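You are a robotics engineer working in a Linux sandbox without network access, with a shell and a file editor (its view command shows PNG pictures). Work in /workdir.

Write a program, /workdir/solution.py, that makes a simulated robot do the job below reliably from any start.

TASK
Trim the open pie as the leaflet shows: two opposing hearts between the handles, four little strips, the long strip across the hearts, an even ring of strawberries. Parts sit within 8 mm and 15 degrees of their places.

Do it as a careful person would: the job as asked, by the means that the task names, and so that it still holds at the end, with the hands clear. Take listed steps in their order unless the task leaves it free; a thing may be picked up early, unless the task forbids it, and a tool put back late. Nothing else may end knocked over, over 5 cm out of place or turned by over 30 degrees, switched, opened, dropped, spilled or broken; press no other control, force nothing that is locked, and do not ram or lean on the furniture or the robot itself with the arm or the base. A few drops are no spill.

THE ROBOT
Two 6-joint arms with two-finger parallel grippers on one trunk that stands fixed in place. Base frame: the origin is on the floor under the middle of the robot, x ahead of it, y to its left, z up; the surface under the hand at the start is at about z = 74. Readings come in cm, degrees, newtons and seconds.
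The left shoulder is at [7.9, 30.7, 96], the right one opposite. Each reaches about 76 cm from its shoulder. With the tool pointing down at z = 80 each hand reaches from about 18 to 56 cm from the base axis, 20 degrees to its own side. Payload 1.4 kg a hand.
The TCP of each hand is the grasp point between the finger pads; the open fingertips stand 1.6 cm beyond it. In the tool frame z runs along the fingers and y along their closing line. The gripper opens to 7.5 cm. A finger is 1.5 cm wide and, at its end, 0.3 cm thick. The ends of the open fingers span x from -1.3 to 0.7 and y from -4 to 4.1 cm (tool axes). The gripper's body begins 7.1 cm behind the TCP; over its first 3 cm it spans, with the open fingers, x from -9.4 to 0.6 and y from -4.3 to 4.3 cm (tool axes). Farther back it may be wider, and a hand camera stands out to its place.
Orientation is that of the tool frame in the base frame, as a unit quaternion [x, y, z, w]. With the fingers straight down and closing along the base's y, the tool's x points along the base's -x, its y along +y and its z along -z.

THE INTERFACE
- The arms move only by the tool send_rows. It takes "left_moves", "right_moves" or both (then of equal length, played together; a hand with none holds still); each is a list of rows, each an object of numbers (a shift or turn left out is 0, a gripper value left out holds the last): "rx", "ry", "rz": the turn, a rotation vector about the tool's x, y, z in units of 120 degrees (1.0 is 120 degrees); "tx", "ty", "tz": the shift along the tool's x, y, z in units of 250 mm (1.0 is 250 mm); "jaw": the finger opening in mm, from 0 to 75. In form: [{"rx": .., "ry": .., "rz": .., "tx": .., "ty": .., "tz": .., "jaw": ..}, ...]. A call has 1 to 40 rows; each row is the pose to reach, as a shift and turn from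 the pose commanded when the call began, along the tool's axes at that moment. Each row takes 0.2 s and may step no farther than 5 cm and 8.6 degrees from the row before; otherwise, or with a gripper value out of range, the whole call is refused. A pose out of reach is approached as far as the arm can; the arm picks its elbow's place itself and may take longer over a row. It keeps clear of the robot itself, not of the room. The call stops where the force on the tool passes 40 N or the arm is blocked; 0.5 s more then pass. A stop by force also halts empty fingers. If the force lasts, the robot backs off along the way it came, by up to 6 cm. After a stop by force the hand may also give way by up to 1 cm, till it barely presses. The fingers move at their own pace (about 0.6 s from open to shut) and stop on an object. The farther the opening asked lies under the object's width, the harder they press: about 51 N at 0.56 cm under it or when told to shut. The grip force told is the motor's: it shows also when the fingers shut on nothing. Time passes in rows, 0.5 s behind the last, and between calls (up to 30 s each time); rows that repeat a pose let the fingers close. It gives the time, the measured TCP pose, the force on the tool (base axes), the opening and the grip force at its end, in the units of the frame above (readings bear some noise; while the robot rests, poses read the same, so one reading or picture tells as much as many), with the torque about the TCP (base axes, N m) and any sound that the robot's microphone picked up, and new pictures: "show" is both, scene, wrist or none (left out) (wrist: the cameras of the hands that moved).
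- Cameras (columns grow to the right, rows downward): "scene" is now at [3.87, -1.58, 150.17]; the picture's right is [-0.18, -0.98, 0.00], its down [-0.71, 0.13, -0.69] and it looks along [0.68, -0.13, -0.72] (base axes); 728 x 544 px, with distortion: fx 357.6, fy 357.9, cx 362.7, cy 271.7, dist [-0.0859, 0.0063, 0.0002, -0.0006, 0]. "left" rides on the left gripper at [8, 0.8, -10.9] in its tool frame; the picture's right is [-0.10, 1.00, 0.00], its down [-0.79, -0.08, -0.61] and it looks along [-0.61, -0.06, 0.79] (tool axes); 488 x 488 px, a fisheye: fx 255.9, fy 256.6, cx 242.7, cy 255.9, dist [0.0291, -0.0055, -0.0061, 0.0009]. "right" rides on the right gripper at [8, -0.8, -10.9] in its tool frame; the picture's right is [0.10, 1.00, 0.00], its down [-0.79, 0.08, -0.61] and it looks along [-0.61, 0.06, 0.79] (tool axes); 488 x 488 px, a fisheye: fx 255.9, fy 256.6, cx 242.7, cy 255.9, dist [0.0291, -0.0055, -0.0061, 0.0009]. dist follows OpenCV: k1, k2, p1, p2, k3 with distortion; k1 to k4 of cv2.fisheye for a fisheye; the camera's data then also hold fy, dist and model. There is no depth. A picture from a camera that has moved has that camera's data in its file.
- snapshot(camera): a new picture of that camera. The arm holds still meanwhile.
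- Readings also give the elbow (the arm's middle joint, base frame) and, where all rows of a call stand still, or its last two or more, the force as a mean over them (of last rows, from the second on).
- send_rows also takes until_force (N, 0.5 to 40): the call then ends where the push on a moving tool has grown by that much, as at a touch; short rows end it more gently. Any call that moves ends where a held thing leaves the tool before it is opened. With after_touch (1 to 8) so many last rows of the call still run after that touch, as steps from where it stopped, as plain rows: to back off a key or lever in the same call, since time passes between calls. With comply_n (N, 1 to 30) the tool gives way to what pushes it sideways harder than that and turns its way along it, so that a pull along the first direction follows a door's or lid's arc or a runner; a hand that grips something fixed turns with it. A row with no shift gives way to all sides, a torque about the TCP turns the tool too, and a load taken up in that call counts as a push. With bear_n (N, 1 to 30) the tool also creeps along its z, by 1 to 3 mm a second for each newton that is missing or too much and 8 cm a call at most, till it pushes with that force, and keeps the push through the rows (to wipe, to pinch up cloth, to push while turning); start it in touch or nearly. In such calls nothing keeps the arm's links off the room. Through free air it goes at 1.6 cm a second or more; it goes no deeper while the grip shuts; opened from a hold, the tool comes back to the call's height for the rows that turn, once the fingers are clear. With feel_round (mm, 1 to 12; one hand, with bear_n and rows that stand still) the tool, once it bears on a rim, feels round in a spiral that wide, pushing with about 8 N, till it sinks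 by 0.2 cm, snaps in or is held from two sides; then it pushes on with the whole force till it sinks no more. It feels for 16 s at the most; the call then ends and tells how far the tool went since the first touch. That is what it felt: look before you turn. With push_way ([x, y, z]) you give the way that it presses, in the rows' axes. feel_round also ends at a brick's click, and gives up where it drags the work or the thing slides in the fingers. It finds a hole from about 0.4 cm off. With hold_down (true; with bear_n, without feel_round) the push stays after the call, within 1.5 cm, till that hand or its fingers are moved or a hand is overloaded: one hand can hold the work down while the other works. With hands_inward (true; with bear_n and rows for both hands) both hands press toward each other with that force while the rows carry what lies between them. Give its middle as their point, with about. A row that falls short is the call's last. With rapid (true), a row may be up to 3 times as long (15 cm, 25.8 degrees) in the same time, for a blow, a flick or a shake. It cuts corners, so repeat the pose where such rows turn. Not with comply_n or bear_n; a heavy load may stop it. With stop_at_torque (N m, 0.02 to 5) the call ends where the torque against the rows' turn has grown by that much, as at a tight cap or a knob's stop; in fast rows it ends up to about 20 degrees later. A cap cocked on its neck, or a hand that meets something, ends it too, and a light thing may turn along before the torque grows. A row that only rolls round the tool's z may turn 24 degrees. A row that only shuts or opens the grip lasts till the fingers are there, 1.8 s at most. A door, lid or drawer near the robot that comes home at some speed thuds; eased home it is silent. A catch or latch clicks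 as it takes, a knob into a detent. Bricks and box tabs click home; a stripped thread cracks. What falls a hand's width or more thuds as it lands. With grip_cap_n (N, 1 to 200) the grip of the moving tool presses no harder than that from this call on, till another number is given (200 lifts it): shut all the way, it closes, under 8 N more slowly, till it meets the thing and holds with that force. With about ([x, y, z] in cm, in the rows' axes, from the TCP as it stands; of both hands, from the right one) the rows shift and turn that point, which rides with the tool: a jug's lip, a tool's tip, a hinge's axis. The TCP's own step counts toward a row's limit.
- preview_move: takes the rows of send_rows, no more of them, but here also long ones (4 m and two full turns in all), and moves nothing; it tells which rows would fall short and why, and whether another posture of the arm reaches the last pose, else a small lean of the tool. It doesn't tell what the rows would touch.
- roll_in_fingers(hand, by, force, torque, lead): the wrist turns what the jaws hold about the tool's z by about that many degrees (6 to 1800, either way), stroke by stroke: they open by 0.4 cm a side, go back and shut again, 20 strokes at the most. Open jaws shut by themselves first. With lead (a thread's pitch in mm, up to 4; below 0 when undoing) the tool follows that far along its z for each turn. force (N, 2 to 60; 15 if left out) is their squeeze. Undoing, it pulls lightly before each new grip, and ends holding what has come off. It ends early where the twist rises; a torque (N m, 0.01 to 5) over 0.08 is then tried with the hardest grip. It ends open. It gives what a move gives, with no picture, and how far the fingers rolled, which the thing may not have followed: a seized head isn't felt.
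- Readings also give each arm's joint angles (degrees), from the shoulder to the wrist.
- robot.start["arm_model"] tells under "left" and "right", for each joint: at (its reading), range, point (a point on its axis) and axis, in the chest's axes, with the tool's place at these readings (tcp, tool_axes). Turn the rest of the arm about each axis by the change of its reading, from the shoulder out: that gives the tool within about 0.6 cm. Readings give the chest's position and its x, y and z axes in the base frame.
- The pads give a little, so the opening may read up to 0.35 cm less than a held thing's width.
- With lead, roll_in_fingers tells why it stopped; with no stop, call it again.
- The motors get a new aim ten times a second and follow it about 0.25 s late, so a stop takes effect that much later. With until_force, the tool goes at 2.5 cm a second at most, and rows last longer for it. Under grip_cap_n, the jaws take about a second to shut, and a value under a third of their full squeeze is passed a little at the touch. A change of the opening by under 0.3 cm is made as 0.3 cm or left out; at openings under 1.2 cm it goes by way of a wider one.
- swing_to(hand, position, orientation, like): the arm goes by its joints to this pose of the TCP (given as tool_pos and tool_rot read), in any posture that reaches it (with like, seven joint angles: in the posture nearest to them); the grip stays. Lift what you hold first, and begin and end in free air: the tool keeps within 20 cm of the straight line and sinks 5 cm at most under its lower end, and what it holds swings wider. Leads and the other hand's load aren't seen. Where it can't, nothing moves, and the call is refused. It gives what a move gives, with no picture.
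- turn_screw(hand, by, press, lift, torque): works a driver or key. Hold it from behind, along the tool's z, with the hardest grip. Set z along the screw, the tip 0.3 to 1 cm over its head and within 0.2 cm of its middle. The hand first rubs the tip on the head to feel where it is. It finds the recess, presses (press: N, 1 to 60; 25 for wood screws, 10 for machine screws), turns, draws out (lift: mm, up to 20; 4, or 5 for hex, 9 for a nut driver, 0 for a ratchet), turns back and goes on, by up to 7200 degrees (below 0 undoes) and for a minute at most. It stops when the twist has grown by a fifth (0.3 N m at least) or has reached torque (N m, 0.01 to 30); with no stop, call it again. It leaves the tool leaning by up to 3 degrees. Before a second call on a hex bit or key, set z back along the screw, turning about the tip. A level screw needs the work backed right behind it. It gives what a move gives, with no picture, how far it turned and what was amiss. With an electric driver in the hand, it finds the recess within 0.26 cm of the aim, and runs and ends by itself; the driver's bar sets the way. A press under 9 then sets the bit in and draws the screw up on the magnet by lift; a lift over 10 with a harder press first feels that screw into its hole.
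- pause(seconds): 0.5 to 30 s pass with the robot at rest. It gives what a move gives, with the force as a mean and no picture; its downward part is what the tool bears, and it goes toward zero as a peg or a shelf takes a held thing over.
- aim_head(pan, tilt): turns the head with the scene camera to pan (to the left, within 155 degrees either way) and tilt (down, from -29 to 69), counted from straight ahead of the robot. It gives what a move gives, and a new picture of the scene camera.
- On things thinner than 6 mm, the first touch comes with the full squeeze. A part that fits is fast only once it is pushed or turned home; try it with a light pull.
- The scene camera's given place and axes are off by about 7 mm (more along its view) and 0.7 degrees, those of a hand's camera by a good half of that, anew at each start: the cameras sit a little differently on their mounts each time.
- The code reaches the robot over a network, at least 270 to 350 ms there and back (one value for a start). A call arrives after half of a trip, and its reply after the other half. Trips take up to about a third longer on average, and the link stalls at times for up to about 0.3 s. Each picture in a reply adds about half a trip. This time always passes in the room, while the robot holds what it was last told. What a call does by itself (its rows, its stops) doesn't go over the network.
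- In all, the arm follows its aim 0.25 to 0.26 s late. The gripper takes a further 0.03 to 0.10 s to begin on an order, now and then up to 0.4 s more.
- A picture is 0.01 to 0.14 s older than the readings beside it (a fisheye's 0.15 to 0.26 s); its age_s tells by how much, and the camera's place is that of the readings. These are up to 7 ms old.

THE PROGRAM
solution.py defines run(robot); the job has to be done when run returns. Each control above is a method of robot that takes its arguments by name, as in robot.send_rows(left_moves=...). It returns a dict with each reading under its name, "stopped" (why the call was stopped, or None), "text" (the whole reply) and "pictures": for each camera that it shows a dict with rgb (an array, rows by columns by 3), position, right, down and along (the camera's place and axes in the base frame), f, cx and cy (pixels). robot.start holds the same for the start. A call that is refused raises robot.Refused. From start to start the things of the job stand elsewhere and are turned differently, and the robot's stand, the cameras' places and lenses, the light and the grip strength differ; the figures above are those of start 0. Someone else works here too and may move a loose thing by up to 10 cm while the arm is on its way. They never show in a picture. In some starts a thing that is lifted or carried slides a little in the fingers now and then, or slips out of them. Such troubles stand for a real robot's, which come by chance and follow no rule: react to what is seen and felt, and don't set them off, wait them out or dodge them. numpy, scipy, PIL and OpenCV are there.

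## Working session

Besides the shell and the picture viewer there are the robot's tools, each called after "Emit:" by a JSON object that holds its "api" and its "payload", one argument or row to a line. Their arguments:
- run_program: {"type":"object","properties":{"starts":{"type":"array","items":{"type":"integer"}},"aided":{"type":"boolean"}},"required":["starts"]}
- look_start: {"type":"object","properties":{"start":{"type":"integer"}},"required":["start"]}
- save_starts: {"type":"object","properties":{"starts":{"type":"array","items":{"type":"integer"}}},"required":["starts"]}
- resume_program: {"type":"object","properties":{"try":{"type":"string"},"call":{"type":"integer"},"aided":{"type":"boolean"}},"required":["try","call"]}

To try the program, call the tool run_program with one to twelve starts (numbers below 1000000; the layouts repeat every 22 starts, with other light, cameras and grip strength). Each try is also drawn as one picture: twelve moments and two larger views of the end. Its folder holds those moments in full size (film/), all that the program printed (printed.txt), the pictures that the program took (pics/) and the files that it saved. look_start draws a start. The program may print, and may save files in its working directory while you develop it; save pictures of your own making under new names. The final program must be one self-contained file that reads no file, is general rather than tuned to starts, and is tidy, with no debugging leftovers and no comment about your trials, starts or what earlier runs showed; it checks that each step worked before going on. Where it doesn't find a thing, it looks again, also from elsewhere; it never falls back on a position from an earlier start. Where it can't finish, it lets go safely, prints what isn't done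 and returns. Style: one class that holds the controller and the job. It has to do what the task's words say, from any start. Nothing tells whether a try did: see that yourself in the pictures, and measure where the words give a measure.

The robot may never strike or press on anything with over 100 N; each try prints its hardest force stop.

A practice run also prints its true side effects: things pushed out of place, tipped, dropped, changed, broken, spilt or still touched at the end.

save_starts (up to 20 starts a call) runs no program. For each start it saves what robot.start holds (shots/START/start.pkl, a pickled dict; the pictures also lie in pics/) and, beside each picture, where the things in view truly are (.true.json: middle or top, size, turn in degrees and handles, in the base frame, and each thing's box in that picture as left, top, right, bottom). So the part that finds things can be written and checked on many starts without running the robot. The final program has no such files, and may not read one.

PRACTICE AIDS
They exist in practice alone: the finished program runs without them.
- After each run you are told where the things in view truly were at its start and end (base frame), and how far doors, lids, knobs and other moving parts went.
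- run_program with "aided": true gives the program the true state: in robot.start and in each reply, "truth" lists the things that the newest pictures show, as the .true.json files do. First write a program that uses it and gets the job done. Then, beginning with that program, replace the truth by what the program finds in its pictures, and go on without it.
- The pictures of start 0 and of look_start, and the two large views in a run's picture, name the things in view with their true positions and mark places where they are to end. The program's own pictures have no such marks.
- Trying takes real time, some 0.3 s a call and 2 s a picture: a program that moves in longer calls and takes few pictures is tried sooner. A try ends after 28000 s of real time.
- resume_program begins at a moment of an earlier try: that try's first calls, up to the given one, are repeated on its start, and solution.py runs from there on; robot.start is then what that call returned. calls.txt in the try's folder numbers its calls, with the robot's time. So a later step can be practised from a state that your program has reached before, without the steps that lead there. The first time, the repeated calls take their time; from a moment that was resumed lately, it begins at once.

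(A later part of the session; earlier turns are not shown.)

```bash
cd /workdir && cat src/p5_job.py
```

```text
    # ---- Handling the parts ----

    def pick(self, move):
        """Take a thing in the planned hold, steering by the hand's camera, which has to see it on the way down."""
        hand, thing, hold, looks = move.hand, move.thing, move.hold, self.looks

        def target():
            unconfirmed = thing.seen <= looks < self.looks - 1
            thing.lost |= unconfirmed and thing.setbacks < 2 and not self.is_lying(thing)
            pose = max(alike(thing.kind, self.pose(thing)), key=lambda pose: np.sum(pose[:3, :3] * move.start[:3, :3]))
            change = unrigid(inverse(move.start) @ pose)
            if thing.lost or length(change[:3]) > 1.5 or length(change[3:]) > 20:
                raise Trouble(f"a {thing.kind} is not where it was")
            return pose @ hold.tool

        def cost(jaw, margins=MARGINS):
            return self.pose_costs(hand, target()[None], jaw, self.heights([thing], margins=margins))[0]

        self.make_way_for(hand)
        jaw = hold.jaw + WIDER * (cost(hold.jaw + WIDER) < cost(hold.jaw) + 0.5)
        self.hover(hand, target(), jaw=jaw)
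        if not np.isfinite(cost(jaw - 0.3, LEAST_MARGINS)):
            raise Trouble(f"there is no room to take a {thing.kind} this way")
        self.come_down(hand, target, 2.5 if thing.kind == "berry" else 1.5)
        if not self.pinch(hand, hold):
            self.suppose(thing, self.pose(thing), [0.5, 0.5, 0.05, 0.3, 0.3, 10.0])
            thing.lost = True
            self.set_jaw(hand, jaw)
            raise Trouble(f"the fingers did not get a {thing.kind} properly")
        seat = rigid(unrigid(inverse(self.tool_pose(hand)) @ target()) * [1, 0, 1, 0, 1, 0]) @ inverse(hold.tool)
        squashed = apply(seat, SHAPES[thing.kind]) * [1, min(self.jaw(hand) / hold.width, 1), 1]
        self.arms[hand].held = Record(thing=thing, hold=hold, seat=seat, shape=apply(inverse(seat), squashed),
                                      source=target() @ inverse(hold.tool))
        self.suppose(thing, seat, SEATED, hand)
        thing.place, thing.patience, thing.unlikely = None, 0, 0.0
        self.rise(hand, look=True)

    def check_grip(self, hand):
        held = self.arms[hand].held
        if held.thing.seen < self.looks and not self.feels_grip(hand, 0.25):
            self.let_go(hand, spread=(1.5, 30.0))
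            held.thing.lost = True
            raise Trouble(f"a {held.thing.kind} slipped out of the fingers")

    def let_go(self, hand, spread=(0.3, 5.0)):
        held = self.arms[hand].held
        pose, self.arms[hand].held = self.pose(held.thing), None
        self.suppose_resting(held.thing, pose[:3, 3], self.yaw(held.thing, pose),
                             held.thing.kind == "berry" and pose[Z, Z] < 0.8, spread)
        self.set_jaw(hand, held.hold.jaw)

    def put(self, hand, goal):
        """Set the held thing down in a pose, steering by the hand's camera. A pose on the pie rides with it."""
        held, pie, on_pie, looks = self.arms[hand].held, self.pose(self.pie), self.on_pie(goal[:3, 3]), self.looks

        def target():
            self.check_grip(hand)
            confirmed = max(thing.seen for thing in (self.pie, *filter(self.is_on_pie, self.resting())))
            self.pie.lost |= on_pie and confirmed <= looks < self.looks - 1
            wanted = self.pose(self.pie) @ inverse(pie) @ goal if on_pie else goal
            if on_pie and (self.pie.lost or length(wanted[:3, 3] - goal[:3, 3]) > 2.0):
                raise Trouble("the pie is not where it was")
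            if clearance(apply(wanted, 0.7 * SHAPES[held.thing.kind]), self.heights()[0]) < -0.2:
                raise Trouble(f"there is no room to put down a {held.thing.kind}")
            tool, seat = wanted @ held.hold.tool, self.local_pose(held.thing)
            if held.thing.kind == "berry":
                wanted = shift(BERRY_DRIFT * tool[:3, Z] * [1, 1, 0]) @ wanted
            else:
                tool = turn(Z, -unrigid(tool @ seat @ inverse(wanted))[3 + Z]) @ tool
            return raised(shift(wanted[:3, 3] - (tool @ seat)[:3, 3]) @ tool, 0.05)

        self.hover(hand, target())
        self.come_down(hand, target, 1.2)
        self.let_go(hand)
        self.rise(hand, look=True)

    def put_away(self, hand):
        """Set the held thing down on the easiest free spot, or else where it came from."""
        held = self.arms[hand].held
        leans = (0.0, RIGHTING_LEAN, LYING_TILT) if held.thing.kind == "berry" else (0.0,)
        poses = np.vstack([self.free_spots(held.thing, lean).reshape(-1, 4, 4) for lean in leans] + [held.source[None]])
        costs = self.pose_costs(hand, poses @ held.hold.tool, held.hold.jaw, self.heights())
        costs += self.spot_costs(held.thing, poses[:, :3, 3])
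        costs[-1] = 100.0
        self.put(hand, poses[np.argmin(costs)])

    def put_below(self, hand):
        """Set the held thing down on whatever is under it."""
        thing, tool = self.arms[hand].held.thing, self.tool_pose(hand)
        points = np.vstack([apply(tool, np.vstack(hand_points(self.jaw(hand)))), self.corners(thing)])
        try:
            self.reach(hand, raised(tool, 0.2 - clearance(points, self.heights()[0])))
        finally:
            self.let_go(hand, spread=(1.5, 30.0))

    def recover(self, hand):
        """After trouble: get the hand up and empty."""
        for put_down in (self.put_away, self.put_away, self.put_below, None):
            try:
                if not self.arms[hand].in_step and self.joints(hand)[2] < STRETCHED:
                    self.swing(hand, self.joints(hand) + ELBOW_BEND)
                if self.arms[hand].held:
                    self.check_grip(hand)
                tips = apply(self.tool_pose(hand), hand_points(self.jaw(hand))[0])
                if clearance(tips, self.heights()[0]) < HOVER / 2:
                    self.rise(hand, look=True)
                if not self.arms[hand].held:
                    return
                put_down(hand)
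            except (Trouble, self.robot.Refused) as trouble:
                print("Trouble:", trouble)

    def draw_nearer(self, move):
        """Slide a berry toward the robot under a light touch; the soft arm gives way by what it is sent too low."""
        hand, berry, start = move.hand, move.thing, self.position(move.thing)

        def target():
            if berry.lost or length(self.position(berry) - start) > 1.5:
                raise Trouble("a berry is not where it was")
            return shift(self.position(berry)) @ move.tool

        self.make_way_for(hand)
        self.hover(hand, target(), jaw=3.0)
        self.reach(hand, raised(target(), 2.0), look=True)
        self.reach(hand, raised(target(), 0.7), jaw=0.0)
        pressed = raised(target(), -1.8)
        self.reach(hand, pressed)
        self.suppose_resting(berry, start + 0.7 * move.way[:3, 3], self.yaw(berry), self.is_lying(berry))
        berry.lost = True
        self.send({hand: self.line(hand, move.way @ pressed)}, pace=0.2)
        self.reach(hand, raised(self.tool_pose(hand), 3.0))
        self.rise(hand, look=True, jaw=4.0)
        if berry.lost or length(self.position(berry) - start) < 1.0:
            raise Trouble("a berry did not come nearer")

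    def attempt(self, step, *arguments, **options):
        """Do a step, and tell whether it worked. If not, the hands end up empty and clear."""
        try:
            step(*arguments, **options)
        except (Trouble, self.robot.Refused) as trouble:
            print("Trouble:", trouble)
            for hand in HANDS:
                self.recover(hand)
            return False
        return True

    def carry_out(self, move):
        if move.hold is None:
            worked = self.attempt(self.draw_nearer, move)
        else:
            worked = self.attempt(self.pick, move) and self.attempt(self.put, move.hand, move.goal)
        move.thing.setbacks += not worked

    # ---- Sliding the pie ----

    def pie_frame(self):
        """The pie's pose with y along its handles and x away from the robot. Distances count along this x."""
        return max(self.pose(self.pie) @ turn(Z, np.array([90.0, 270.0])), key=lambda pose: pose[X, X])

    def hooks(self, distance):
        """Poses in the pie's frame in which the shut fingers stand by the handles, to slide it by a distance."""
        frame, way, hooks = self.pie_frame(), np.sign(distance), {}
        maps = self.heights(without=[part for part in self.parts if not self.is_on_pie(part)])
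        steepest = 54.0 if min(self.reaches(frame[:3, 3])) < 51 else 66.0
        inward, tilt, deep = combinations(np.arange(0.0, 50.0, 8.0), np.arange(38.0, steepest, 3.0), [0, 1])
        along = frame @ shift(np.linspace(0.0, 1.0, 5)[:, None, None] * [distance + way * HOOK_GAP, 0, 0])
        body, boards = hand_points(0.0)[1], cv2.dilate(self.ground, disc(MARGINS[1] / CELL))
        for hand in HANDS:
            tools = (shift([-way * (3.05 + HOOK_GAP), SIDE[hand] * (14.4 - 0.1 * way), HANDLE - TABLE - 0.2])
                     @ hand_turn(-SIDE[hand] * inward, tilt) @ shift(-HOOK_TOUCH[way][deep]))
            costs = sum(self.awkwardness(hand, raised(along[[0, -1]] @ tools, above)).sum(0) for above in (0.0, HOVER))
            room = np.minimum(clearance(apply(frame @ tools, body), maps[0]),
                              clearance(apply(along @ tools, body), boards).min(0) - 0.3)
            costs += np.where(room < -0.15, np.inf, (inward / 30) ** 2 - 3 * deep + np.maximum(tilt - 53, 0) / 2)
            if not np.isfinite(costs.min()):
                return None
            hooks[hand] = tools[np.argmin(costs)]
        return hooks

    def is_on_pie(self, part):
        return part.origin is not None and self.on_pie(self.position(part))

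    def swept(self, distance, hooks):
        """The points that the pie, and the hands that slide it, pass through."""
        pie = [revolved([(0.0, 11.2), (1.6, 12.1), (3.2, 12.9)], 90), apply(turn(Z, 90), np.vstack(HANDLE_SHAPES))]
        hands = [apply(hook, np.vstack(hand_points(0.0))) for hook in hooks.values()]
        along = self.pie_frame() @ shift(np.linspace(0.2, 1.0, 30)[:, None] * [distance, 0, 0])
        return np.vstack([*apply(along, np.vstack(pie + hands)), apply(self.pie_frame(), np.vstack(hands))])

    def in_the_way(self, distance, hooks):
        swept = self.swept(distance, hooks)
        return [part for part in self.resting() if not part.lost and not self.is_on_pie(part)
                and clearance(swept, self.heights(only=[part])[1]) < 0.3]

    def slide_pie(self, distance):
        """Pull or push the pie with a finger at each handle."""
        hooks, way = self.hooks(distance), np.sign(distance)
        self.park()
        for hand in HANDS:
            self.hover(hand, self.pie_frame() @ hooks[hand], jaw=3.0)
            self.set_jaw(hand, 0.0)
        if self.pie.lost or self.in_the_way(distance, hooks):
            raise Trouble("the pie's way is not clear")
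        for hand in HANDS:
            self.come_down(hand, lambda: self.pie_frame() @ hooks[hand], 3.0)
        frame, before = self.pie_frame(), self.pose(self.pie)
        self.home = before[:3, 3] if self.home is None else self.home
        try:
            self.drag(frame, hooks, way, abs(distance) + HOOK_GAP)
        finally:
            done = max(way * self.hook_shifts(frame, hooks)[X].mean() - HOOK_GAP, 0.0)
            self.suppose(self.pie, shift(way * done * frame[:3, X]) @ before, [1.0, 1.0, 0.02, 0.02, 0.02, 5.0])
            self.take_along(before)
            for clear in ([0.0, 0.0, 0.0], -way * HOOK_GAP * frame[:3, X], [0.0, 0.0, HOVER]):
                self.send({hand: self.line(hand, shift(clear) @ self.tool_pose(hand)) for hand in HANDS}, pace=0.5)

    def hook_shifts(self, frame, hooks):
        """How far the hands are from their hooks: ahead, to the left, and up."""
        return np.transpose([(inverse(frame) @ self.tool_pose(hand) - hooks[hand])[:3, 3] for hand in HANDS])

    def drag(self, frame, hooks, way, distance):
        """Go in short steps, each with just the force that it takes, but stop before a finger leaves its handle."""
        forces, sideways, got, step, stalls = np.zeros(2), np.zeros(2), np.zeros(2), HOOK_GAP, 0
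        start = shifts = self.hook_shifts(frame, hooks)
        while got.mean() < distance - 0.5 and stalls < 3 and abs(shifts - start)[Y:].max() < 0.95:
            aims = np.minimum(0.7 * got + 0.3 * got.mean() + step, distance)
            paths = {hand: self.line(hand, frame @ shift([way * aim, 0, 0]) @ hooks[hand])
                     for hand, aim in zip(HANDS, aims)}
            inward = 0.3 * (way > 0) * forces * [-SIDE[hand] for hand in HANDS]
            pushes = np.c_[way * forces, sideways + inward, -2.0 * np.maximum(shifts[Z] - 0.5, 0)] @ frame[:3, :3].T
            self.send(paths, pace=0.25, pushes=dict(zip(HANDS, pushes)))
            shifts = self.hook_shifts(frame, hooks)
            progress, got = np.mean(way * shifts[X] - got), way * shifts[X]
            stalls = (stalls + 1) * (progress < 0.3 and forces.max() == SLIDE_FORCE)
            forces = np.clip(forces + np.clip(3.0 * (aims - got), -1.5, 2.0), 0.0, SLIDE_FORCE)
            sideways = np.clip(sideways - 1.2 * shifts[Y], -2.0, 2.0)
            step = np.clip(2.0 * progress, 0.8, 2.0)

    def way_to_work(self):
        """How far the pie should come so that both hands can work all over it, as far as the boards allow."""
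        frame = self.pie_frame()
        boards = cv2.dilate(self.ground, disc(1.2 / CELL))
        for pull in np.arange(28.0):
            middle, further = apply(frame, np.array([[-pull, 0, 0], [-pull - 1, 0, 0]]))
            front = further[:2] + circle(11.0, 72)[20:53]
            if max(self.reaches(middle)) < 52 or further[X] < 41 or boards[cells(front)].max() > TABLE + 0.1:
                break
        return -pull if pull > 3 else 0.0

    def way_home(self):
        """How far the pie should go to stand where it stood, or a little short of that."""
        push = 0.0 if self.home is None else apply(inverse(self.pie_frame()), self.home[None])[0, X]
        return push - 1.0 if push > 3.0 else 0.0

    def clear_way(self, wanted):
        """Move aside what stands in the pie's way. Gives how far it can then be slid."""
        for _ in range(12):
            self.keep_track()
            whole = 0.0 if self.pie.lost else wanted()
            distance = next((part for part in (whole, np.clip(whole, -5.0, 5.0)) if part and self.hooks(part)), 0.0)
            if not distance:
                break
            hooks, lane = self.hooks(distance), np.zeros(MAP_SHAPE, np.uint8)
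            draw(lane, self.swept(distance, hooks), 1)
            self.reserved, blockers = lane > 0, self.in_the_way(distance, hooks)
            if not blockers:
                return distance
            move = self.move_aside(blockers)
            if move is None:
                break
            self.carry_out(move)
        return 0.0

    def move_pie(self, wanted):
        """Slide the pie in as many goes as it takes; wanted tells what is left of the way."""
        for _ in range(6):
            distance = self.clear_way(wanted)
            if not distance:
                break
            self.attempt(self.slide_pie, distance)
            self.pie.lost = True
            self.survey(*HEAD_AIMS[0])
        self.reserved[:] = False

    # ---- The job ----

    def goals(self, index):
        """The poses that are right for a place of the design."""
        kind, along, across, yaw = DESIGN[index]
        pie = self.pose(self.pie)
        floor = FILLING + PASTRY_THICKNESS * (kind == "long strip")
        return alike(kind, resting_pose(kind, (pie @ [along, across, 0, 1])[:2], floor, bearing(pie[:3, X]) + yaw))

    def miss(self, part, index):
        """How far a part is from a place: in cm, and in degrees."""
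        errors = unrigid(inverse(self.goals(index)) @ self.pose(part))
        angle = 90.0 * self.is_lying(part) if part.kind == "berry" else length(errors[:, 3:]).min()
        return length(errors[0, :3]), angle

    def open_places(self, leeway=1.12):
        """Match the parts that lie right with their places, and give the places that are left, in their order.

        A part that has been found right once has some leeway, as has one that gives trouble.
        """
        for part in self.resting():
            slack, part.place = max(1.0 if part.place is None else leeway, 1.3 * (part.setbacks > 3)), None
            for index in (index for index, (kind, *_) in enumerate(DESIGN) if kind == part.kind and not part.lost):
                distance, angle = self.miss(part, index)
                if distance < AIMED_MISS[0] * slack and angle < AIMED_MISS[1] * slack:
                    part.place = index
        places = set(range(len(DESIGN))) - {part.place for part in self.parts}
        kinds = [kind for kind, *_ in DESIGN]
        return sorted(places, key=lambda index: (kinds.index(kinds[index]), -self.goals(index)[0, X, 3]))

    def next_move(self, places):
        """The move that best serves the first of the open places, or another of its kind."""
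        kind = DESIGN[places[0]][0]
        loose = [part for part in self.resting() if part.place is None and not part.lost]
        parts = [part for part in loose if part.kind == kind]
        strays = [part for part in loose if self.is_on_pie(part)]
        if any(part.kind != kind for part in strays):
            return self.move_aside(strays)
        parts = strays or parts
        far = [part for part in parts if kind == "berry" and min(self.reaches(self.position(part))) > FAR]
        standing = [part for part in parts if not self.is_lying(part) and part not in far]
        places = [index for index in places if DESIGN[index][0] == kind]
        if strays:
            places.sort(key=lambda index: self.miss(strays[0], index)[0])
        for leans in ([0.0], [-10.0, 10.0]) if kind.endswith("strip") else ([0.0],):
            for index in places[:3] if standing else ():
                goals = (self.goals(index)[:, None] @ turn(X, np.array(leans))).reshape(-1, 4, 4)
                move = self.best_move(standing, lambda part: raised(goals, leans[-1] / 100))
                if move:
                    return move
        lying = [part for part in parts if self.is_lying(part)]
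        move = self.best_move(lying, lambda part: self.free_spots(part, RIGHTING_LEAN)[:, 0])
        for berry in () if move else far:
            if berry.setbacks % 4 < 3 and not self.is_lying(berry):
                move = move or self.plan_stroke(berry)
        if move is None:
            neighbours = [other for other in loose if other not in parts
                          and any(length(self.position(other) - self.position(part)) < 8 for part in parts)]
            move = self.move_aside([part for part in parts + neighbours if part.setbacks < 8])
            for berry in parts if kind == "berry" and not strays else ():
                move = move or berry.setbacks < 8 and self.plan_stroke(berry)
            if move:
                move.thing.setbacks += 1
        return move

    def trim(self):
        """Fill the open places one by one, until a last look finds them all filled."""
        checked, searches = False, 0
        for _ in range(70):
            self.keep_track()
            places = self.open_places()
            move = self.next_move(places) if places and not self.pie.lost else None
            if move:
                self.carry_out(move)
                checked = False
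            elif not places and not checked:
                self.inspect()
                checked = True
            elif places and searches < 4:
                stuck = [part for part in self.resting() if part.kind == DESIGN[places[0]][0] and part.place is None]
                self.look_closely(stuck)
                self.unclutter(stuck)
                self.search()
                searches += 1
            else:
                break

    def inspect(self):
        middle = self.position(self.pie) + [0, 0, FILLING - TABLE]
        for twist in (-30.0, 30.0):
            self.look_at(self.nearer_hand(middle), middle, twist)
        self.look_closely([part for part in self.resting() if part.unlikely > 0.5], twists=(-40.0, 40.0))

    def work(self):
        """Bring the pie near, trim it, and put it back."""
        if self.open_places(LAST_LEEWAY):
            self.move_pie(self.way_to_work)
            self.trim()
        self.move_pie(self.way_home)
        self.inspect()

    def run(self):
        ready, left = any(self.attempt(self.get_bearings, *aim) for aim in HEAD_AIMS), range(len(DESIGN))
        for _ in range(3 * ready):
            worked, left = self.attempt(self.work), self.open_places(LAST_LEEWAY)
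            if worked and not left:
                break
        self.attempt(self.park)
        print("Not done: " + ", ".join(DESIGN[index][0] for index in left) if left else "The pie is trimmed.")


def run(robot):
    PieTrimmer(robot).run()
```

```bash
cd /workdir && cat src/p4_plan.py; cat dev/off.py; cat dev/build.py; cat tmp/v403.py; cat dev/ed.py
```

```text
    # ---- Planning ----

    def heights(self, without=(), only=None, margins=MARGINS):
        """Maps of how high things stand, each grown by one of the margins."""
        heights = np.where(self.clutter, np.float32(CLUTTER), self.ground) if only is None else 0 * self.ground
        if only is None and self.pie.origin is not None:
            pie = self.pose(self.pie)
            for shape, top in ((HANDLE_SHAPES[0], HANDLE), (HANDLE_SHAPES[1], HANDLE), (SHAPES["pie"], CRUST),
                               (revolved([(0.0, 11.4)], 48), CRUST - 0.4), (revolved([(0.0, 11.0)], 48), FILLING)):
                draw(heights, apply(pie, shape), top)
        parts = [part for part in (self.resting() if only is None else only) if part not in without and not part.lost]
        for points in sorted(map(self.corners, parts), key=lambda points: points[:, Z].max()):
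            draw(heights, points, points[:, Z].max())
        return [cv2.dilate(heights, disc(margin / CELL)) for margin in margins]

    def awkwardness(self, hand, tools):
        """A cost for each tool pose, from the joints' nearness to their ends; infinite if out of reach."""
        q = self.joints_for(hand, tools)
        room = np.minimum(q - JOINT_LOW, JOINT_HIGH - q)
        room[..., 2] = np.minimum(room[..., 2], q[..., 2] + self.arm_errors(hand, self.state)[1][2] - STRAIGHTEST - 0.1)
        tilt = np.degrees(np.arccos(np.clip(-tools[..., Z, Z], -1, 1)))
        cramped = np.sum(np.maximum(1 - room / JOINT_COMFORT, 0) ** 2, -1)
        stretched = np.maximum(1 - room[..., 2] / (STRETCHED - STRAIGHTEST), 0)
        costs = 1.5 * cramped + 4.0 * stretched + (tilt / 45) ** 2 + (q[..., 5] / 180) ** 2
        platform = length(np.maximum(apply(tools, HAND_CORNERS)[..., ::2] - PLATFORM_EDGE, 0)).min(-1) - PLATFORM_ROOM
        return np.where(np.minimum(room.min(-1), platform) > 0, costs + np.maximum(1 - platform / 3, 0), np.inf)

    def pose_costs(self, hand, tools, jaw, maps):
        """How hard it is for the hand to come down to each of these poses; infinite where it can't."""
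        costs = self.awkwardness(hand, tools)
        able = np.isfinite(costs)
        if able.any():
            ends, body = (apply(tools[able], points) for points in hand_points(jaw))
            blocked = (clearance(ends, maps[0]) < -0.1) | (clearance(body, maps[2]) < 0.25)
            tight = (0.7 * (clearance(ends, maps[1]) < -0.1) + 0.2 * (clearance(ends, maps[2]) < -0.1)
                     + np.maximum(1.5 - clearance(body, maps[2]), 0))
            above = np.minimum(self.awkwardness(hand, backed(tools[able], HOVER)),
                               self.awkwardness(hand, backed(tools[able], HOVER / 2)) + 2.0)
            costs[able] = np.where(blocked, np.inf, np.maximum(costs[able], above) + tight)
        return costs

    def hold_costs(self, hand, holds, poses, maps):
        """The cost of each hold for each of a thing's poses."""
        return np.array([hold.cost + self.pose_costs(hand, poses @ hold.tool, hold.jaw, maps) for hold in holds])

    def free_spots(self, thing, lean):
        """Poses in which a thing could be put down for a while: by spot, by turn, and all those alike."""
        taken = self.heights(without=[thing])[0] > BOARD + 0.1
        edges = cv2.morphologyEx(self.ground, cv2.MORPH_GRADIENT, disc(1)) > 0
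        room = CELL * ndimage.distance_transform_edt(self.table & ~taken & ~self.reserved)
        level = CELL * ndimage.distance_transform_edt(~edges)
        size = length(SHAPES[thing.kind][:, :2]).max()
        spots = np.c_[tuple(combinations(np.arange(31.0, 62.0, 3.5), np.arange(-58.0, 45.0, 3.5)))]
        spots = spots[(room[cells(spots)] > size + 2.8) & (level[cells(spots)] > size + 1.0)]
        spots = spots[np.argsort(length(spots - self.position(thing)[:2]))][::len(spots) // 60 + 1]
        yaws = np.arange(0, 360 if lean else SYMMETRY[thing.kind], 15.0)
        poses = np.array([resting_pose(thing.kind, spot, self.ground[cells(spot)], yaws, lean) for spot in spots])
        poses = poses.reshape(-1, 4, 4)
        return poses[:, None] if lean else alike(thing.kind, poses)

    def spot_costs(self, thing, spots):
        """The cost of putting a thing on these spots: for the way there, for the reach, and for showing poorly."""
        outlying = np.maximum(np.min(self.reaches(spots), 0) - 46.0, 0)
        faint = (thing.kind == "berry") * self.red_board[cells(spots)]
        return 0.015 * length(spots - self.position(thing)) + 0.06 * outlying + 2.0 * faint

    def plan(self, thing, goals, relay=False, holds=None):
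        """The best move that brings a thing to one of the goals or, with relay, to a spot on the way there."""
        lying = self.is_lying(thing)
        holds, maps = holds or holds_for(thing.kind, lying), self.heights(without=[thing])
        starts, ends = alike(thing.kind, self.pose(thing)), goals[None]
        take = {hand: self.hold_costs(hand, holds, starts, maps) for hand in HANDS}
        if not goals.size or not np.isfinite(list(take.values())).any():
            return None
        if relay:
            ends = self.free_spots(thing, LYING_TILT * lying)
        put = {hand: np.full((len(holds),) + ends.shape[:2], np.inf) for hand in HANDS}
        onward = np.full(len(ends), np.inf if relay else 0.0)
        for hand in HANDS if ends.size else ():
            finish = self.hold_costs(hand, holds, goals, maps).min(1) if relay else np.full(len(holds), np.inf)
            useful = np.flatnonzero(np.isfinite(np.minimum(take[hand].min(1), finish)))
            if len(useful):
                put[hand][useful] = self.hold_costs(hand, [holds[k] for k in useful], ends, maps)
            onward = np.minimum(onward, (put[hand].min(2) + finish[:, None]).min(0) + RELAY_COST)
        carry = self.spot_costs(thing, ends[..., :3, 3])
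        variety = min(thing.setbacks, 3) * np.random.default_rng(thing.setbacks).random(len(holds))
        best = None
        for hand in HANDS if ends.size else ():
            costs = (take[hand].min(1) + variety)[:, None, None] + put[hand] + onward[:, None] + carry
            k, end, like = np.unravel_index(np.argmin(costs), costs.shape)
            if np.isfinite(costs[k, end, like]) and (best is None or costs[k, end, like] + thing.setbacks < best.cost):
                best = Record(thing=thing, hand=hand, hold=holds[k], start=starts[np.argmin(take[hand][k])],
                              goal=ends[end, like], cost=costs[k, end, like] + thing.setbacks)
        return best

    def best_move(self, things, goals_of):
        """The easiest move that brings one of the things to its goals, or nearer to them."""
        moves = [self.plan(thing, goals_of(thing)) for thing in things]
        cheapest = min((move.cost for move in moves if move), default=np.inf)
        for thing in sorted(things, key=lambda thing: thing.setbacks) if cheapest > RELAY_COST + 2 else ():
            moves.append(self.plan(thing, goals_of(thing), relay=True))
            if moves[-1]:
                break
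        return min(filter(None, moves), key=lambda move: move.cost, default=None)

    def plan_stroke(self, berry):
        """The best way to draw a far berry nearer, with the side of the shut fingers laid on its top."""
        spot, points = self.position(berry), self.corners(berry)
        hand, top = self.nearer_hand(spot), points[points[:, Z] > points[:, Z].max() - 0.05].mean(0)
        aside, tilt, side, beyond, stroke = combinations(np.arange(-30, 31, 5), [66, 69, 72], [-1, 1],
                                                         [0.7, 1.2, 2.0], [2.5, 5.0])
        heading, maps = bearing(spot - arm_base(hand)) + aside, self.heights(without=[berry])
        tools = (shift(top) @ hand_turn(heading, tilt, 90.0 * side)
                 @ shift(np.c_[0 * side + 0.1, side * (0.3 + 0.26 * beyond), beyond - 1.6]))
        ways = shift(-stroke[:, None] * turn(Z, heading)[:, :3, X])
        costs = np.maximum(*(self.pose_costs(hand, poses, 0.0, maps) for poses in (tools, ways @ tools)))
        costs[clearance(apply(ways, points), maps[0]) < -0.3] = np.inf
        costs += abs(aside) / 20 - beyond - stroke / 2
        best = np.argmin(costs)
        if np.isfinite(costs[best]):
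            return Record(thing=berry, hand=hand, hold=None, tool=shift(-spot) @ tools[best], way=ways[best])
        return None

    def move_aside(self, things):
        """The easiest move that takes one of the things to a free spot; for a berry any hold will do."""
        for thing in sorted(things, key=lambda thing: (thing.setbacks, self.position(thing)[X])):
            spots = self.free_spots(thing, LYING_TILT * self.is_lying(thing)).reshape(-1, 4, 4)
            move = self.plan(thing, spots)
            if move is None and thing.kind == "berry":
                holds = rough_holds(self.is_lying(thing))
                costs = self.hold_costs(self.nearer_hand(self.position(thing)), holds,
                                        alike("berry", self.pose(thing)), self.heights(without=[thing]))
                move = self.plan(thing, spots, holds=[holds[k] for k in np.argsort(costs.min(1))[:20]])
            if move:
                return move
        return None
import sys,pickle,time,json,glob,os; sys.path.insert(0,'/workdir/dev')
import lib
exec(''.join(open(f).read() for f in sorted(glob.glob('/workdir/src/p?_*.py')))+'\nVERBOSE,STOP=False,""\n'+open('/workdir/dev/devlog.py').read())
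def overlay(c,view,k=2,gain=1.25):
    im=cv2.resize(np.ascontiguousarray(view.lens['rgb']),None,fx=k,fy=k,interpolation=cv2.INTER_CUBIC).astype(float)*gain
    im[cv2.resize(view.hidden,None,fx=k,fy=k,interpolation=0)>0]+=[0,0,40]
    cam=c.camera_pose(view); L=[t for t in (c.pie,*c.parts) if t.origin is not None]
    if view.camera!='scene': L.append(Record(kind='fingers',origin=np.eye(4),hand=view.camera,seen=c.looks,lost=False))
    for t in L:
        rel=inverse(cam)@c.pose(t)
        if unit(rel[:3,3])[2]<.2: continue
        col=(0,255,0) if t.seen==c.looks else (255,0,255) if t.lost else (255,255,0)
        if t.kind=='berry' and c.is_lying(t) and t.seen==c.looks: col=(0,255,255)
        for P,N,*_ in c.edges_of(view,t,inverse(rel)[:3,3]):
            for u,v in (project(view.lens,apply(rel,P))+.5)*k:
                if 0<=u<im.shape[1]-1 and 0<=v<im.shape[0]-1: im[int(v):int(v)+1+(k>1),int(u):int(u)+1+(k>1)]=col
    return im if view.camera=='scene' else im[::-1,::-1]
def mapim(c):
    im=np.zeros(MAP_SHAPE+(3,)); im[c.table]=110; im[c.ground>74.1]=(200,200,120); im[c.clutter]=(60,60,200)
    for t in (c.pie,*c.parts):
        if t.origin is not None: draw(im,apply(c.pose(t),SHAPES[t.kind]),(255,0,255) if t.lost else (0,255,255) if t.kind=='berry' and c.is_lying(t) else (200,0,0) if t.kind in('berry','pie') else (255,255,255))
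    return im[::-1,::-1]
def unplain(x,memo):
    if isinstance(x,dict):
        if '__rec__' in x:
            if x['__rec__'] not in memo: memo[x['__rec__']]=Record(**{k:unplain(v,memo) for k,v in x.items() if k!='__rec__'})
            return memo[x['__rec__']]
        return {k:unplain(v,memo) for k,v in x.items()}
    if isinstance(x,list): return [unplain(v,memo) for v in x]
    return x
def restore(path,cls=None):
    d=unplain(pickle.load(open(path,'rb')),{}); c=object.__new__(cls or PieTrimmer); c.__dict__.update(d)
    M=[cv2.imdecode(m,0)>0 for m in d['maps']]; g,c.table,c.clutter,c.reserved=M[:4]; c.red_board=(M[4] if len(M)>4 else 0*g).astype(np.uint8); c.ground=np.where(g,BOARD,TABLE).astype(np.float32)
    for t in (c.pie,*c.parts): t.__dict__.setdefault('doubts',0); t.__dict__.setdefault('patience',0); t.__dict__.setdefault('unlikely',0.0); t.__dict__.setdefault('sought',False)
    return c
def rundir(tag):
    return sorted(glob.glob('/workdir/runs/'+(tag if '_' in tag else '*_start'+tag)))[-1]
def step(tag,n,cam='*',cls=None):
    "controller before the study of call n, and its view"
    d=rundir(tag); f=glob.glob('%s/s%03d_%s.pkl'%(d,n,cam))[0]; cam=f.split('_')[-1][:-4]; c=restore(f,cls); p=c.reading['pictures'][cam]
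    best=None
    for g in glob.glob('%s/pics/*_%s.json'%(d,cam)):
        j=json.load(open(g)); e=length(np.array(j['position'])-p['position'])+length(np.array(j['along'])-p['along'])+abs(j['age_s']-p['age_s'])
        if best is None or e<best[0]: best=e,g
    p['rgb']=cv2.imread(best[1][:-4]+'png')[:,:,::-1].copy()
    return c,c.make_view(cam,p)
def looks(tag): return [(int(os.path.basename(f)[1:].split('_')[0]),f.split('_')[-1][:-4]) for f in sorted(glob.glob(rundir(tag)+'/s[0-9]*.pkl'),key=lambda f:int(os.path.basename(f)[1:].split('_')[0]))]
def grid(ims,w):
    h=max(i.shape[0] for i in ims); v=max(i.shape[1] for i in ims); ims=[np.pad(i,((0,h-i.shape[0]),(0,v-i.shape[1]),(0,0))) for i in ims]; ims+=[0*ims[0]]*(-len(ims)%w)
    return np.vstack([np.hstack(ims[i:i+w]) for i in range(0,len(ims),w)])
import sys,glob
core=''.join(open(f).read() for f in sorted(glob.glob('/workdir/src/p?_*.py')))
mode=sys.argv[1] if len(sys.argv)>1 else 'dev'
if mode!='final':
    core+='\nVERBOSE, STOP = %r, %r\n'%('v' in sys.argv[2:],mode)+open('/workdir/dev/devlog.py').read()
if mode.startswith('x'):
    core+=open('/workdir/dev/%s.py'%mode).read()
compile(core,'solution.py','exec')
open('/workdir/solution.py','w').write(core); print(mode,len(core.splitlines()),'lines')
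import sys; sys.path.insert(0,'/workdir/dev')
from off import *
c,v=step('060_start403',3); c.map_table(v); c.study(v)
a=overlay(c,v,2)[150:950]
c=restore('/workdir/runs/060_start403/world.pkl'); m=mapim(c)
cv2.imwrite('tmp/o.png',np.clip(grid([a,m],1),0,255).astype(np.uint8)[...,::-1])
import sys
def rep(f,a,b,n=1):
    f='/workdir/'+(f if '/' in f else 'src/'+{'1':'p1_head','2':'p2_see','3':'p3_move','4':'p4_plan','5':'p5_job'}[f]+'.py'); s=open(f).read()
    assert s.count(a)>=1,('missing',f,a[:70]); assert n==0 or s.count(a)==n,('many',s.count(a),a[:70]); open(f,'w').write(s.replace(a,b))
def between(f,a,b,new):
    f='/workdir/'+(f if '/' in f else 'src/'+{'1':'p1_head','2':'p2_see','3':'p3_move','4':'p4_plan','5':'p5_job'}[f]+'.py'); s=open(f).read()
    assert s.count(a)==1,('start',s.count(a),a); i=s.index(a); j=s.index(b,i+1) if b else len(s); open(f,'w').write(s[:i]+new+s[j:])
```

```bash
cd /workdir && python tmp/v403.py && cat dev/devlog.py | head -120 && ls runs | awk -F_ '{print $1}' | sort | uniq -c | tail -30; nproc
```

```text
import pickle, time, traceback, os
LIMIT, SEARCHES = 3000, 8
np.set_printoptions(precision=2, suppress=True, linewidth=200)
NAME = {'thick pastry heart': 'heart', 'little pastry strip': 'little strip', 'long pastry strip': 'long strip', 'hulled strawberry': 'berry', 'open strawberry pie': 'pie'}


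def wrap(angle, period=360.0):
    return (angle + period / 2) % period - period / 2


def plain(x):
    if isinstance(x, Record):
        return {'__rec__': id(x), **{k: plain(v) for k, v in x.__dict__.items()}}
    if isinstance(x, dict):
        return {k: plain(v) for k, v in x.items()}
    if isinstance(x, list):
        return [plain(v) for v in x]
    return x


class Dev(PieTrimmer):
    n = 0
    stage = ''
    maps = None

    def say(self, *a):
        print('%3d %5.1f' % (self.n, self.reading['t']), *a, flush=True)

    def name(self, t):
        return 'pie' if t is self.pie else '%s%d' % (t.kind.replace(' ', '_'), self.parts.index(t))

    def call(self, control, **a):
        self.n += 1
        if self.reading['t'] > LIMIT:
            raise TimeoutError('dev time limit')
        super().call(control, **a)
        self.calls = getattr(self, 'calls', [])
        self.calls.append(dict(n=self.n, control=control, stage=self.stage, cmd={h: self.arms[h].command.copy() for h in HANDS}, hands=[h for h in HANDS if h + '_moves' in a],
                               r={k: v for k, v in self.reading.items() if k != 'pictures'}))
        if self.reading['stopped']:
            self.say('STOPPED', self.reading['stopped'])

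    def dump(self, name):
        d = {k: v for k, v in self.__dict__.items() if k not in ('robot', 'calls', 'ground', 'table', 'clutter', 'reserved', 'red_board', 'maps')}
        d['reading'] = dict(self.reading, pictures={c: {k: v for k, v in p.items() if k != 'rgb'} for c, p in self.reading['pictures'].items()})
        d['maps'] = [cv2.imencode('.png', m.astype(np.uint8))[1] for m in (self.ground > 74.1, self.table, self.clutter, self.reserved, self.red_board)]
        pickle.dump(plain(d), open(name, 'wb'))

    def study(self, view):
        self.dump('s%03d_%s.pkl' % (self.n, view.camera))
        before = [t.lost for t in (self.pie, *self.parts)]
        cam = self.camera_pose(view)
        t0 = time.process_time()
        super().study(view)
        now = self.camera_pose(view)
        ch = [('-' if t.lost else '+') + self.name(t) for t, b in zip((self.pie, *self.parts), before) if t.lost != b]
        held = view.camera != 'scene' and self.arms[view.camera].held
        self.say('   look', view.camera, self.stage, '%.1fs' % (time.process_time() - t0), 'cam', unrigid(inverse(cam) @ now), 'seen', sum(t.seen == self.looks for t in self.parts), 'pie' * (self.pie.seen == self.looks), *ch,
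                 *(('held', held.thing.seen == self.looks, self.state[held.thing.slots]) if held else ()))

    def truth_of(self, t):
        T = [x for x in self.reading.get('truth') or [] if NAME.get(x['name']) == t.kind]
        if T:
            x = min(T, key=lambda x: length(self.position(t)[:2] - x['centre'][:2]))
            return 'true %s yaw %s tilt %s' % (x['centre'], x['yaw'], x['tilt'])
        return ''

    def reach(self, hand, pose, **o):
        super().reach(hand, pose, **o)
        if VERBOSE:
            self.say('      reach err', self.tool_pose(hand)[:3, 3] - pose[:3, 3], unrigid(inverse(pose) @ self.tool_pose(hand))[3:], 'F', self.reading[hand + '_ft_force'])

    def settle(self, hand, pose):
        super().settle(hand, pose)
        self.say('     settled', self.tool_pose(hand)[:3, 3] - pose[:3, 3])

    def set_jaw(self, hand, *a):
        super().set_jaw(hand, *a)
        self.grips = getattr(self, 'grips', []) + ['%d/%d' % (self.jaw(hand) * 100 + .5, self.reading[hand + '_grip_force'] * 10 + .5)]

    def feels_grip(self, hand, least):
        ok = super().feels_grip(hand, least)
        self.grips = getattr(self, 'grips', []) + ['(%d/%d)' % (self.jaw(hand) * 100 + .5, self.reading[hand + '_grip_force'] * 10 + .5)]
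        return ok

    def pinch(self, hand, hold, *a):
        self.grips = []
        ok = super().pinch(hand, hold, *a)
        self.say('     grip', ok, 'w%.2f' % hold.width, *self.grips)
        return ok

    def let_go(self, hand, **o):
        self.say('     letgo', self.jaw(hand), self.reading[hand + '_grip_force'])
        super().let_go(hand, **o)

    def pick(self, m):
        tool = m.start @ m.hold.tool
        tilt = lambda p: np.degrees(np.arccos(-p[2, 2]))
        self.say('PICK', self.name(m.thing), m.hand, 'cost %.1f' % m.cost, 'at', m.start[:3, 3], 'lying' * int(m.start[2, 2] < .8), 'to', m.goal[:3, 3], 'tilt %.0f/%.0f' % (tilt(tool), tilt(m.goal @ m.hold.tool)), 'slant %.2f' % tool[2, 1], 'w %.2f' % m.hold.width, 'jaw %.1f' % m.hold.jaw, 'q', self.joints_for(m.hand, tool).round())
        self.stage = 'pick'
        super().pick(m)

    def draw_nearer(self, m):
        self.say('RAKE', self.name(m.thing), self.position(m.thing), 'r %.1f' % min(self.reaches(self.position(m.thing))), 'lying' * int(self.is_lying(m.thing)), m.way[:3, 3])
        self.stage = 'rake'
        super().draw_nearer(m)
        self.say('RAKED', self.position(m.thing), 'r %.1f' % min(self.reaches(self.position(m.thing))), 'lying' * int(self.is_lying(m.thing)))

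    def put(self, hand, goal):
        t = self.arms[hand].held.thing
        self.stage = 'put'
        super().put(hand, goal)
        i = min((i for i, d in enumerate(DESIGN) if d[0] == t.kind), key=lambda i: self.miss(t, i)[0])
        self.say('PUT', self.name(t), 'seen' if t.seen == self.looks else 'LOST' if t.lost else 'UNSEEN', self.position(t), 'yaw %.0f' % self.yaw(t), 'lying' * int(self.is_lying(t)), 'off', self.position(t) - goal[:3, 3], 'miss %d %.2f %.0f' % (i, *self.miss(t, i)) if self.is_on_pie(t) else '', self.truth_of(t))
        self.stage = ''

    def slide_pie(self, d):
        self.say('SLIDE', d, self.position(self.pie), self.yaw(self.pie))
      5 030
      6 031
      6 032
      2 033
      3 034
      6 035
     12 036
      8 037
     12 038
      8 039
      6 040
     12 041
     12 042
     12 043
     10 044
      1 045
      8 046
     12 047
     12 048
     12 049
     12 050
     12 051
      1 052
      1 053
      1 054
      1 055
     12 056
      1 058
      1 059
     12 060
2
```

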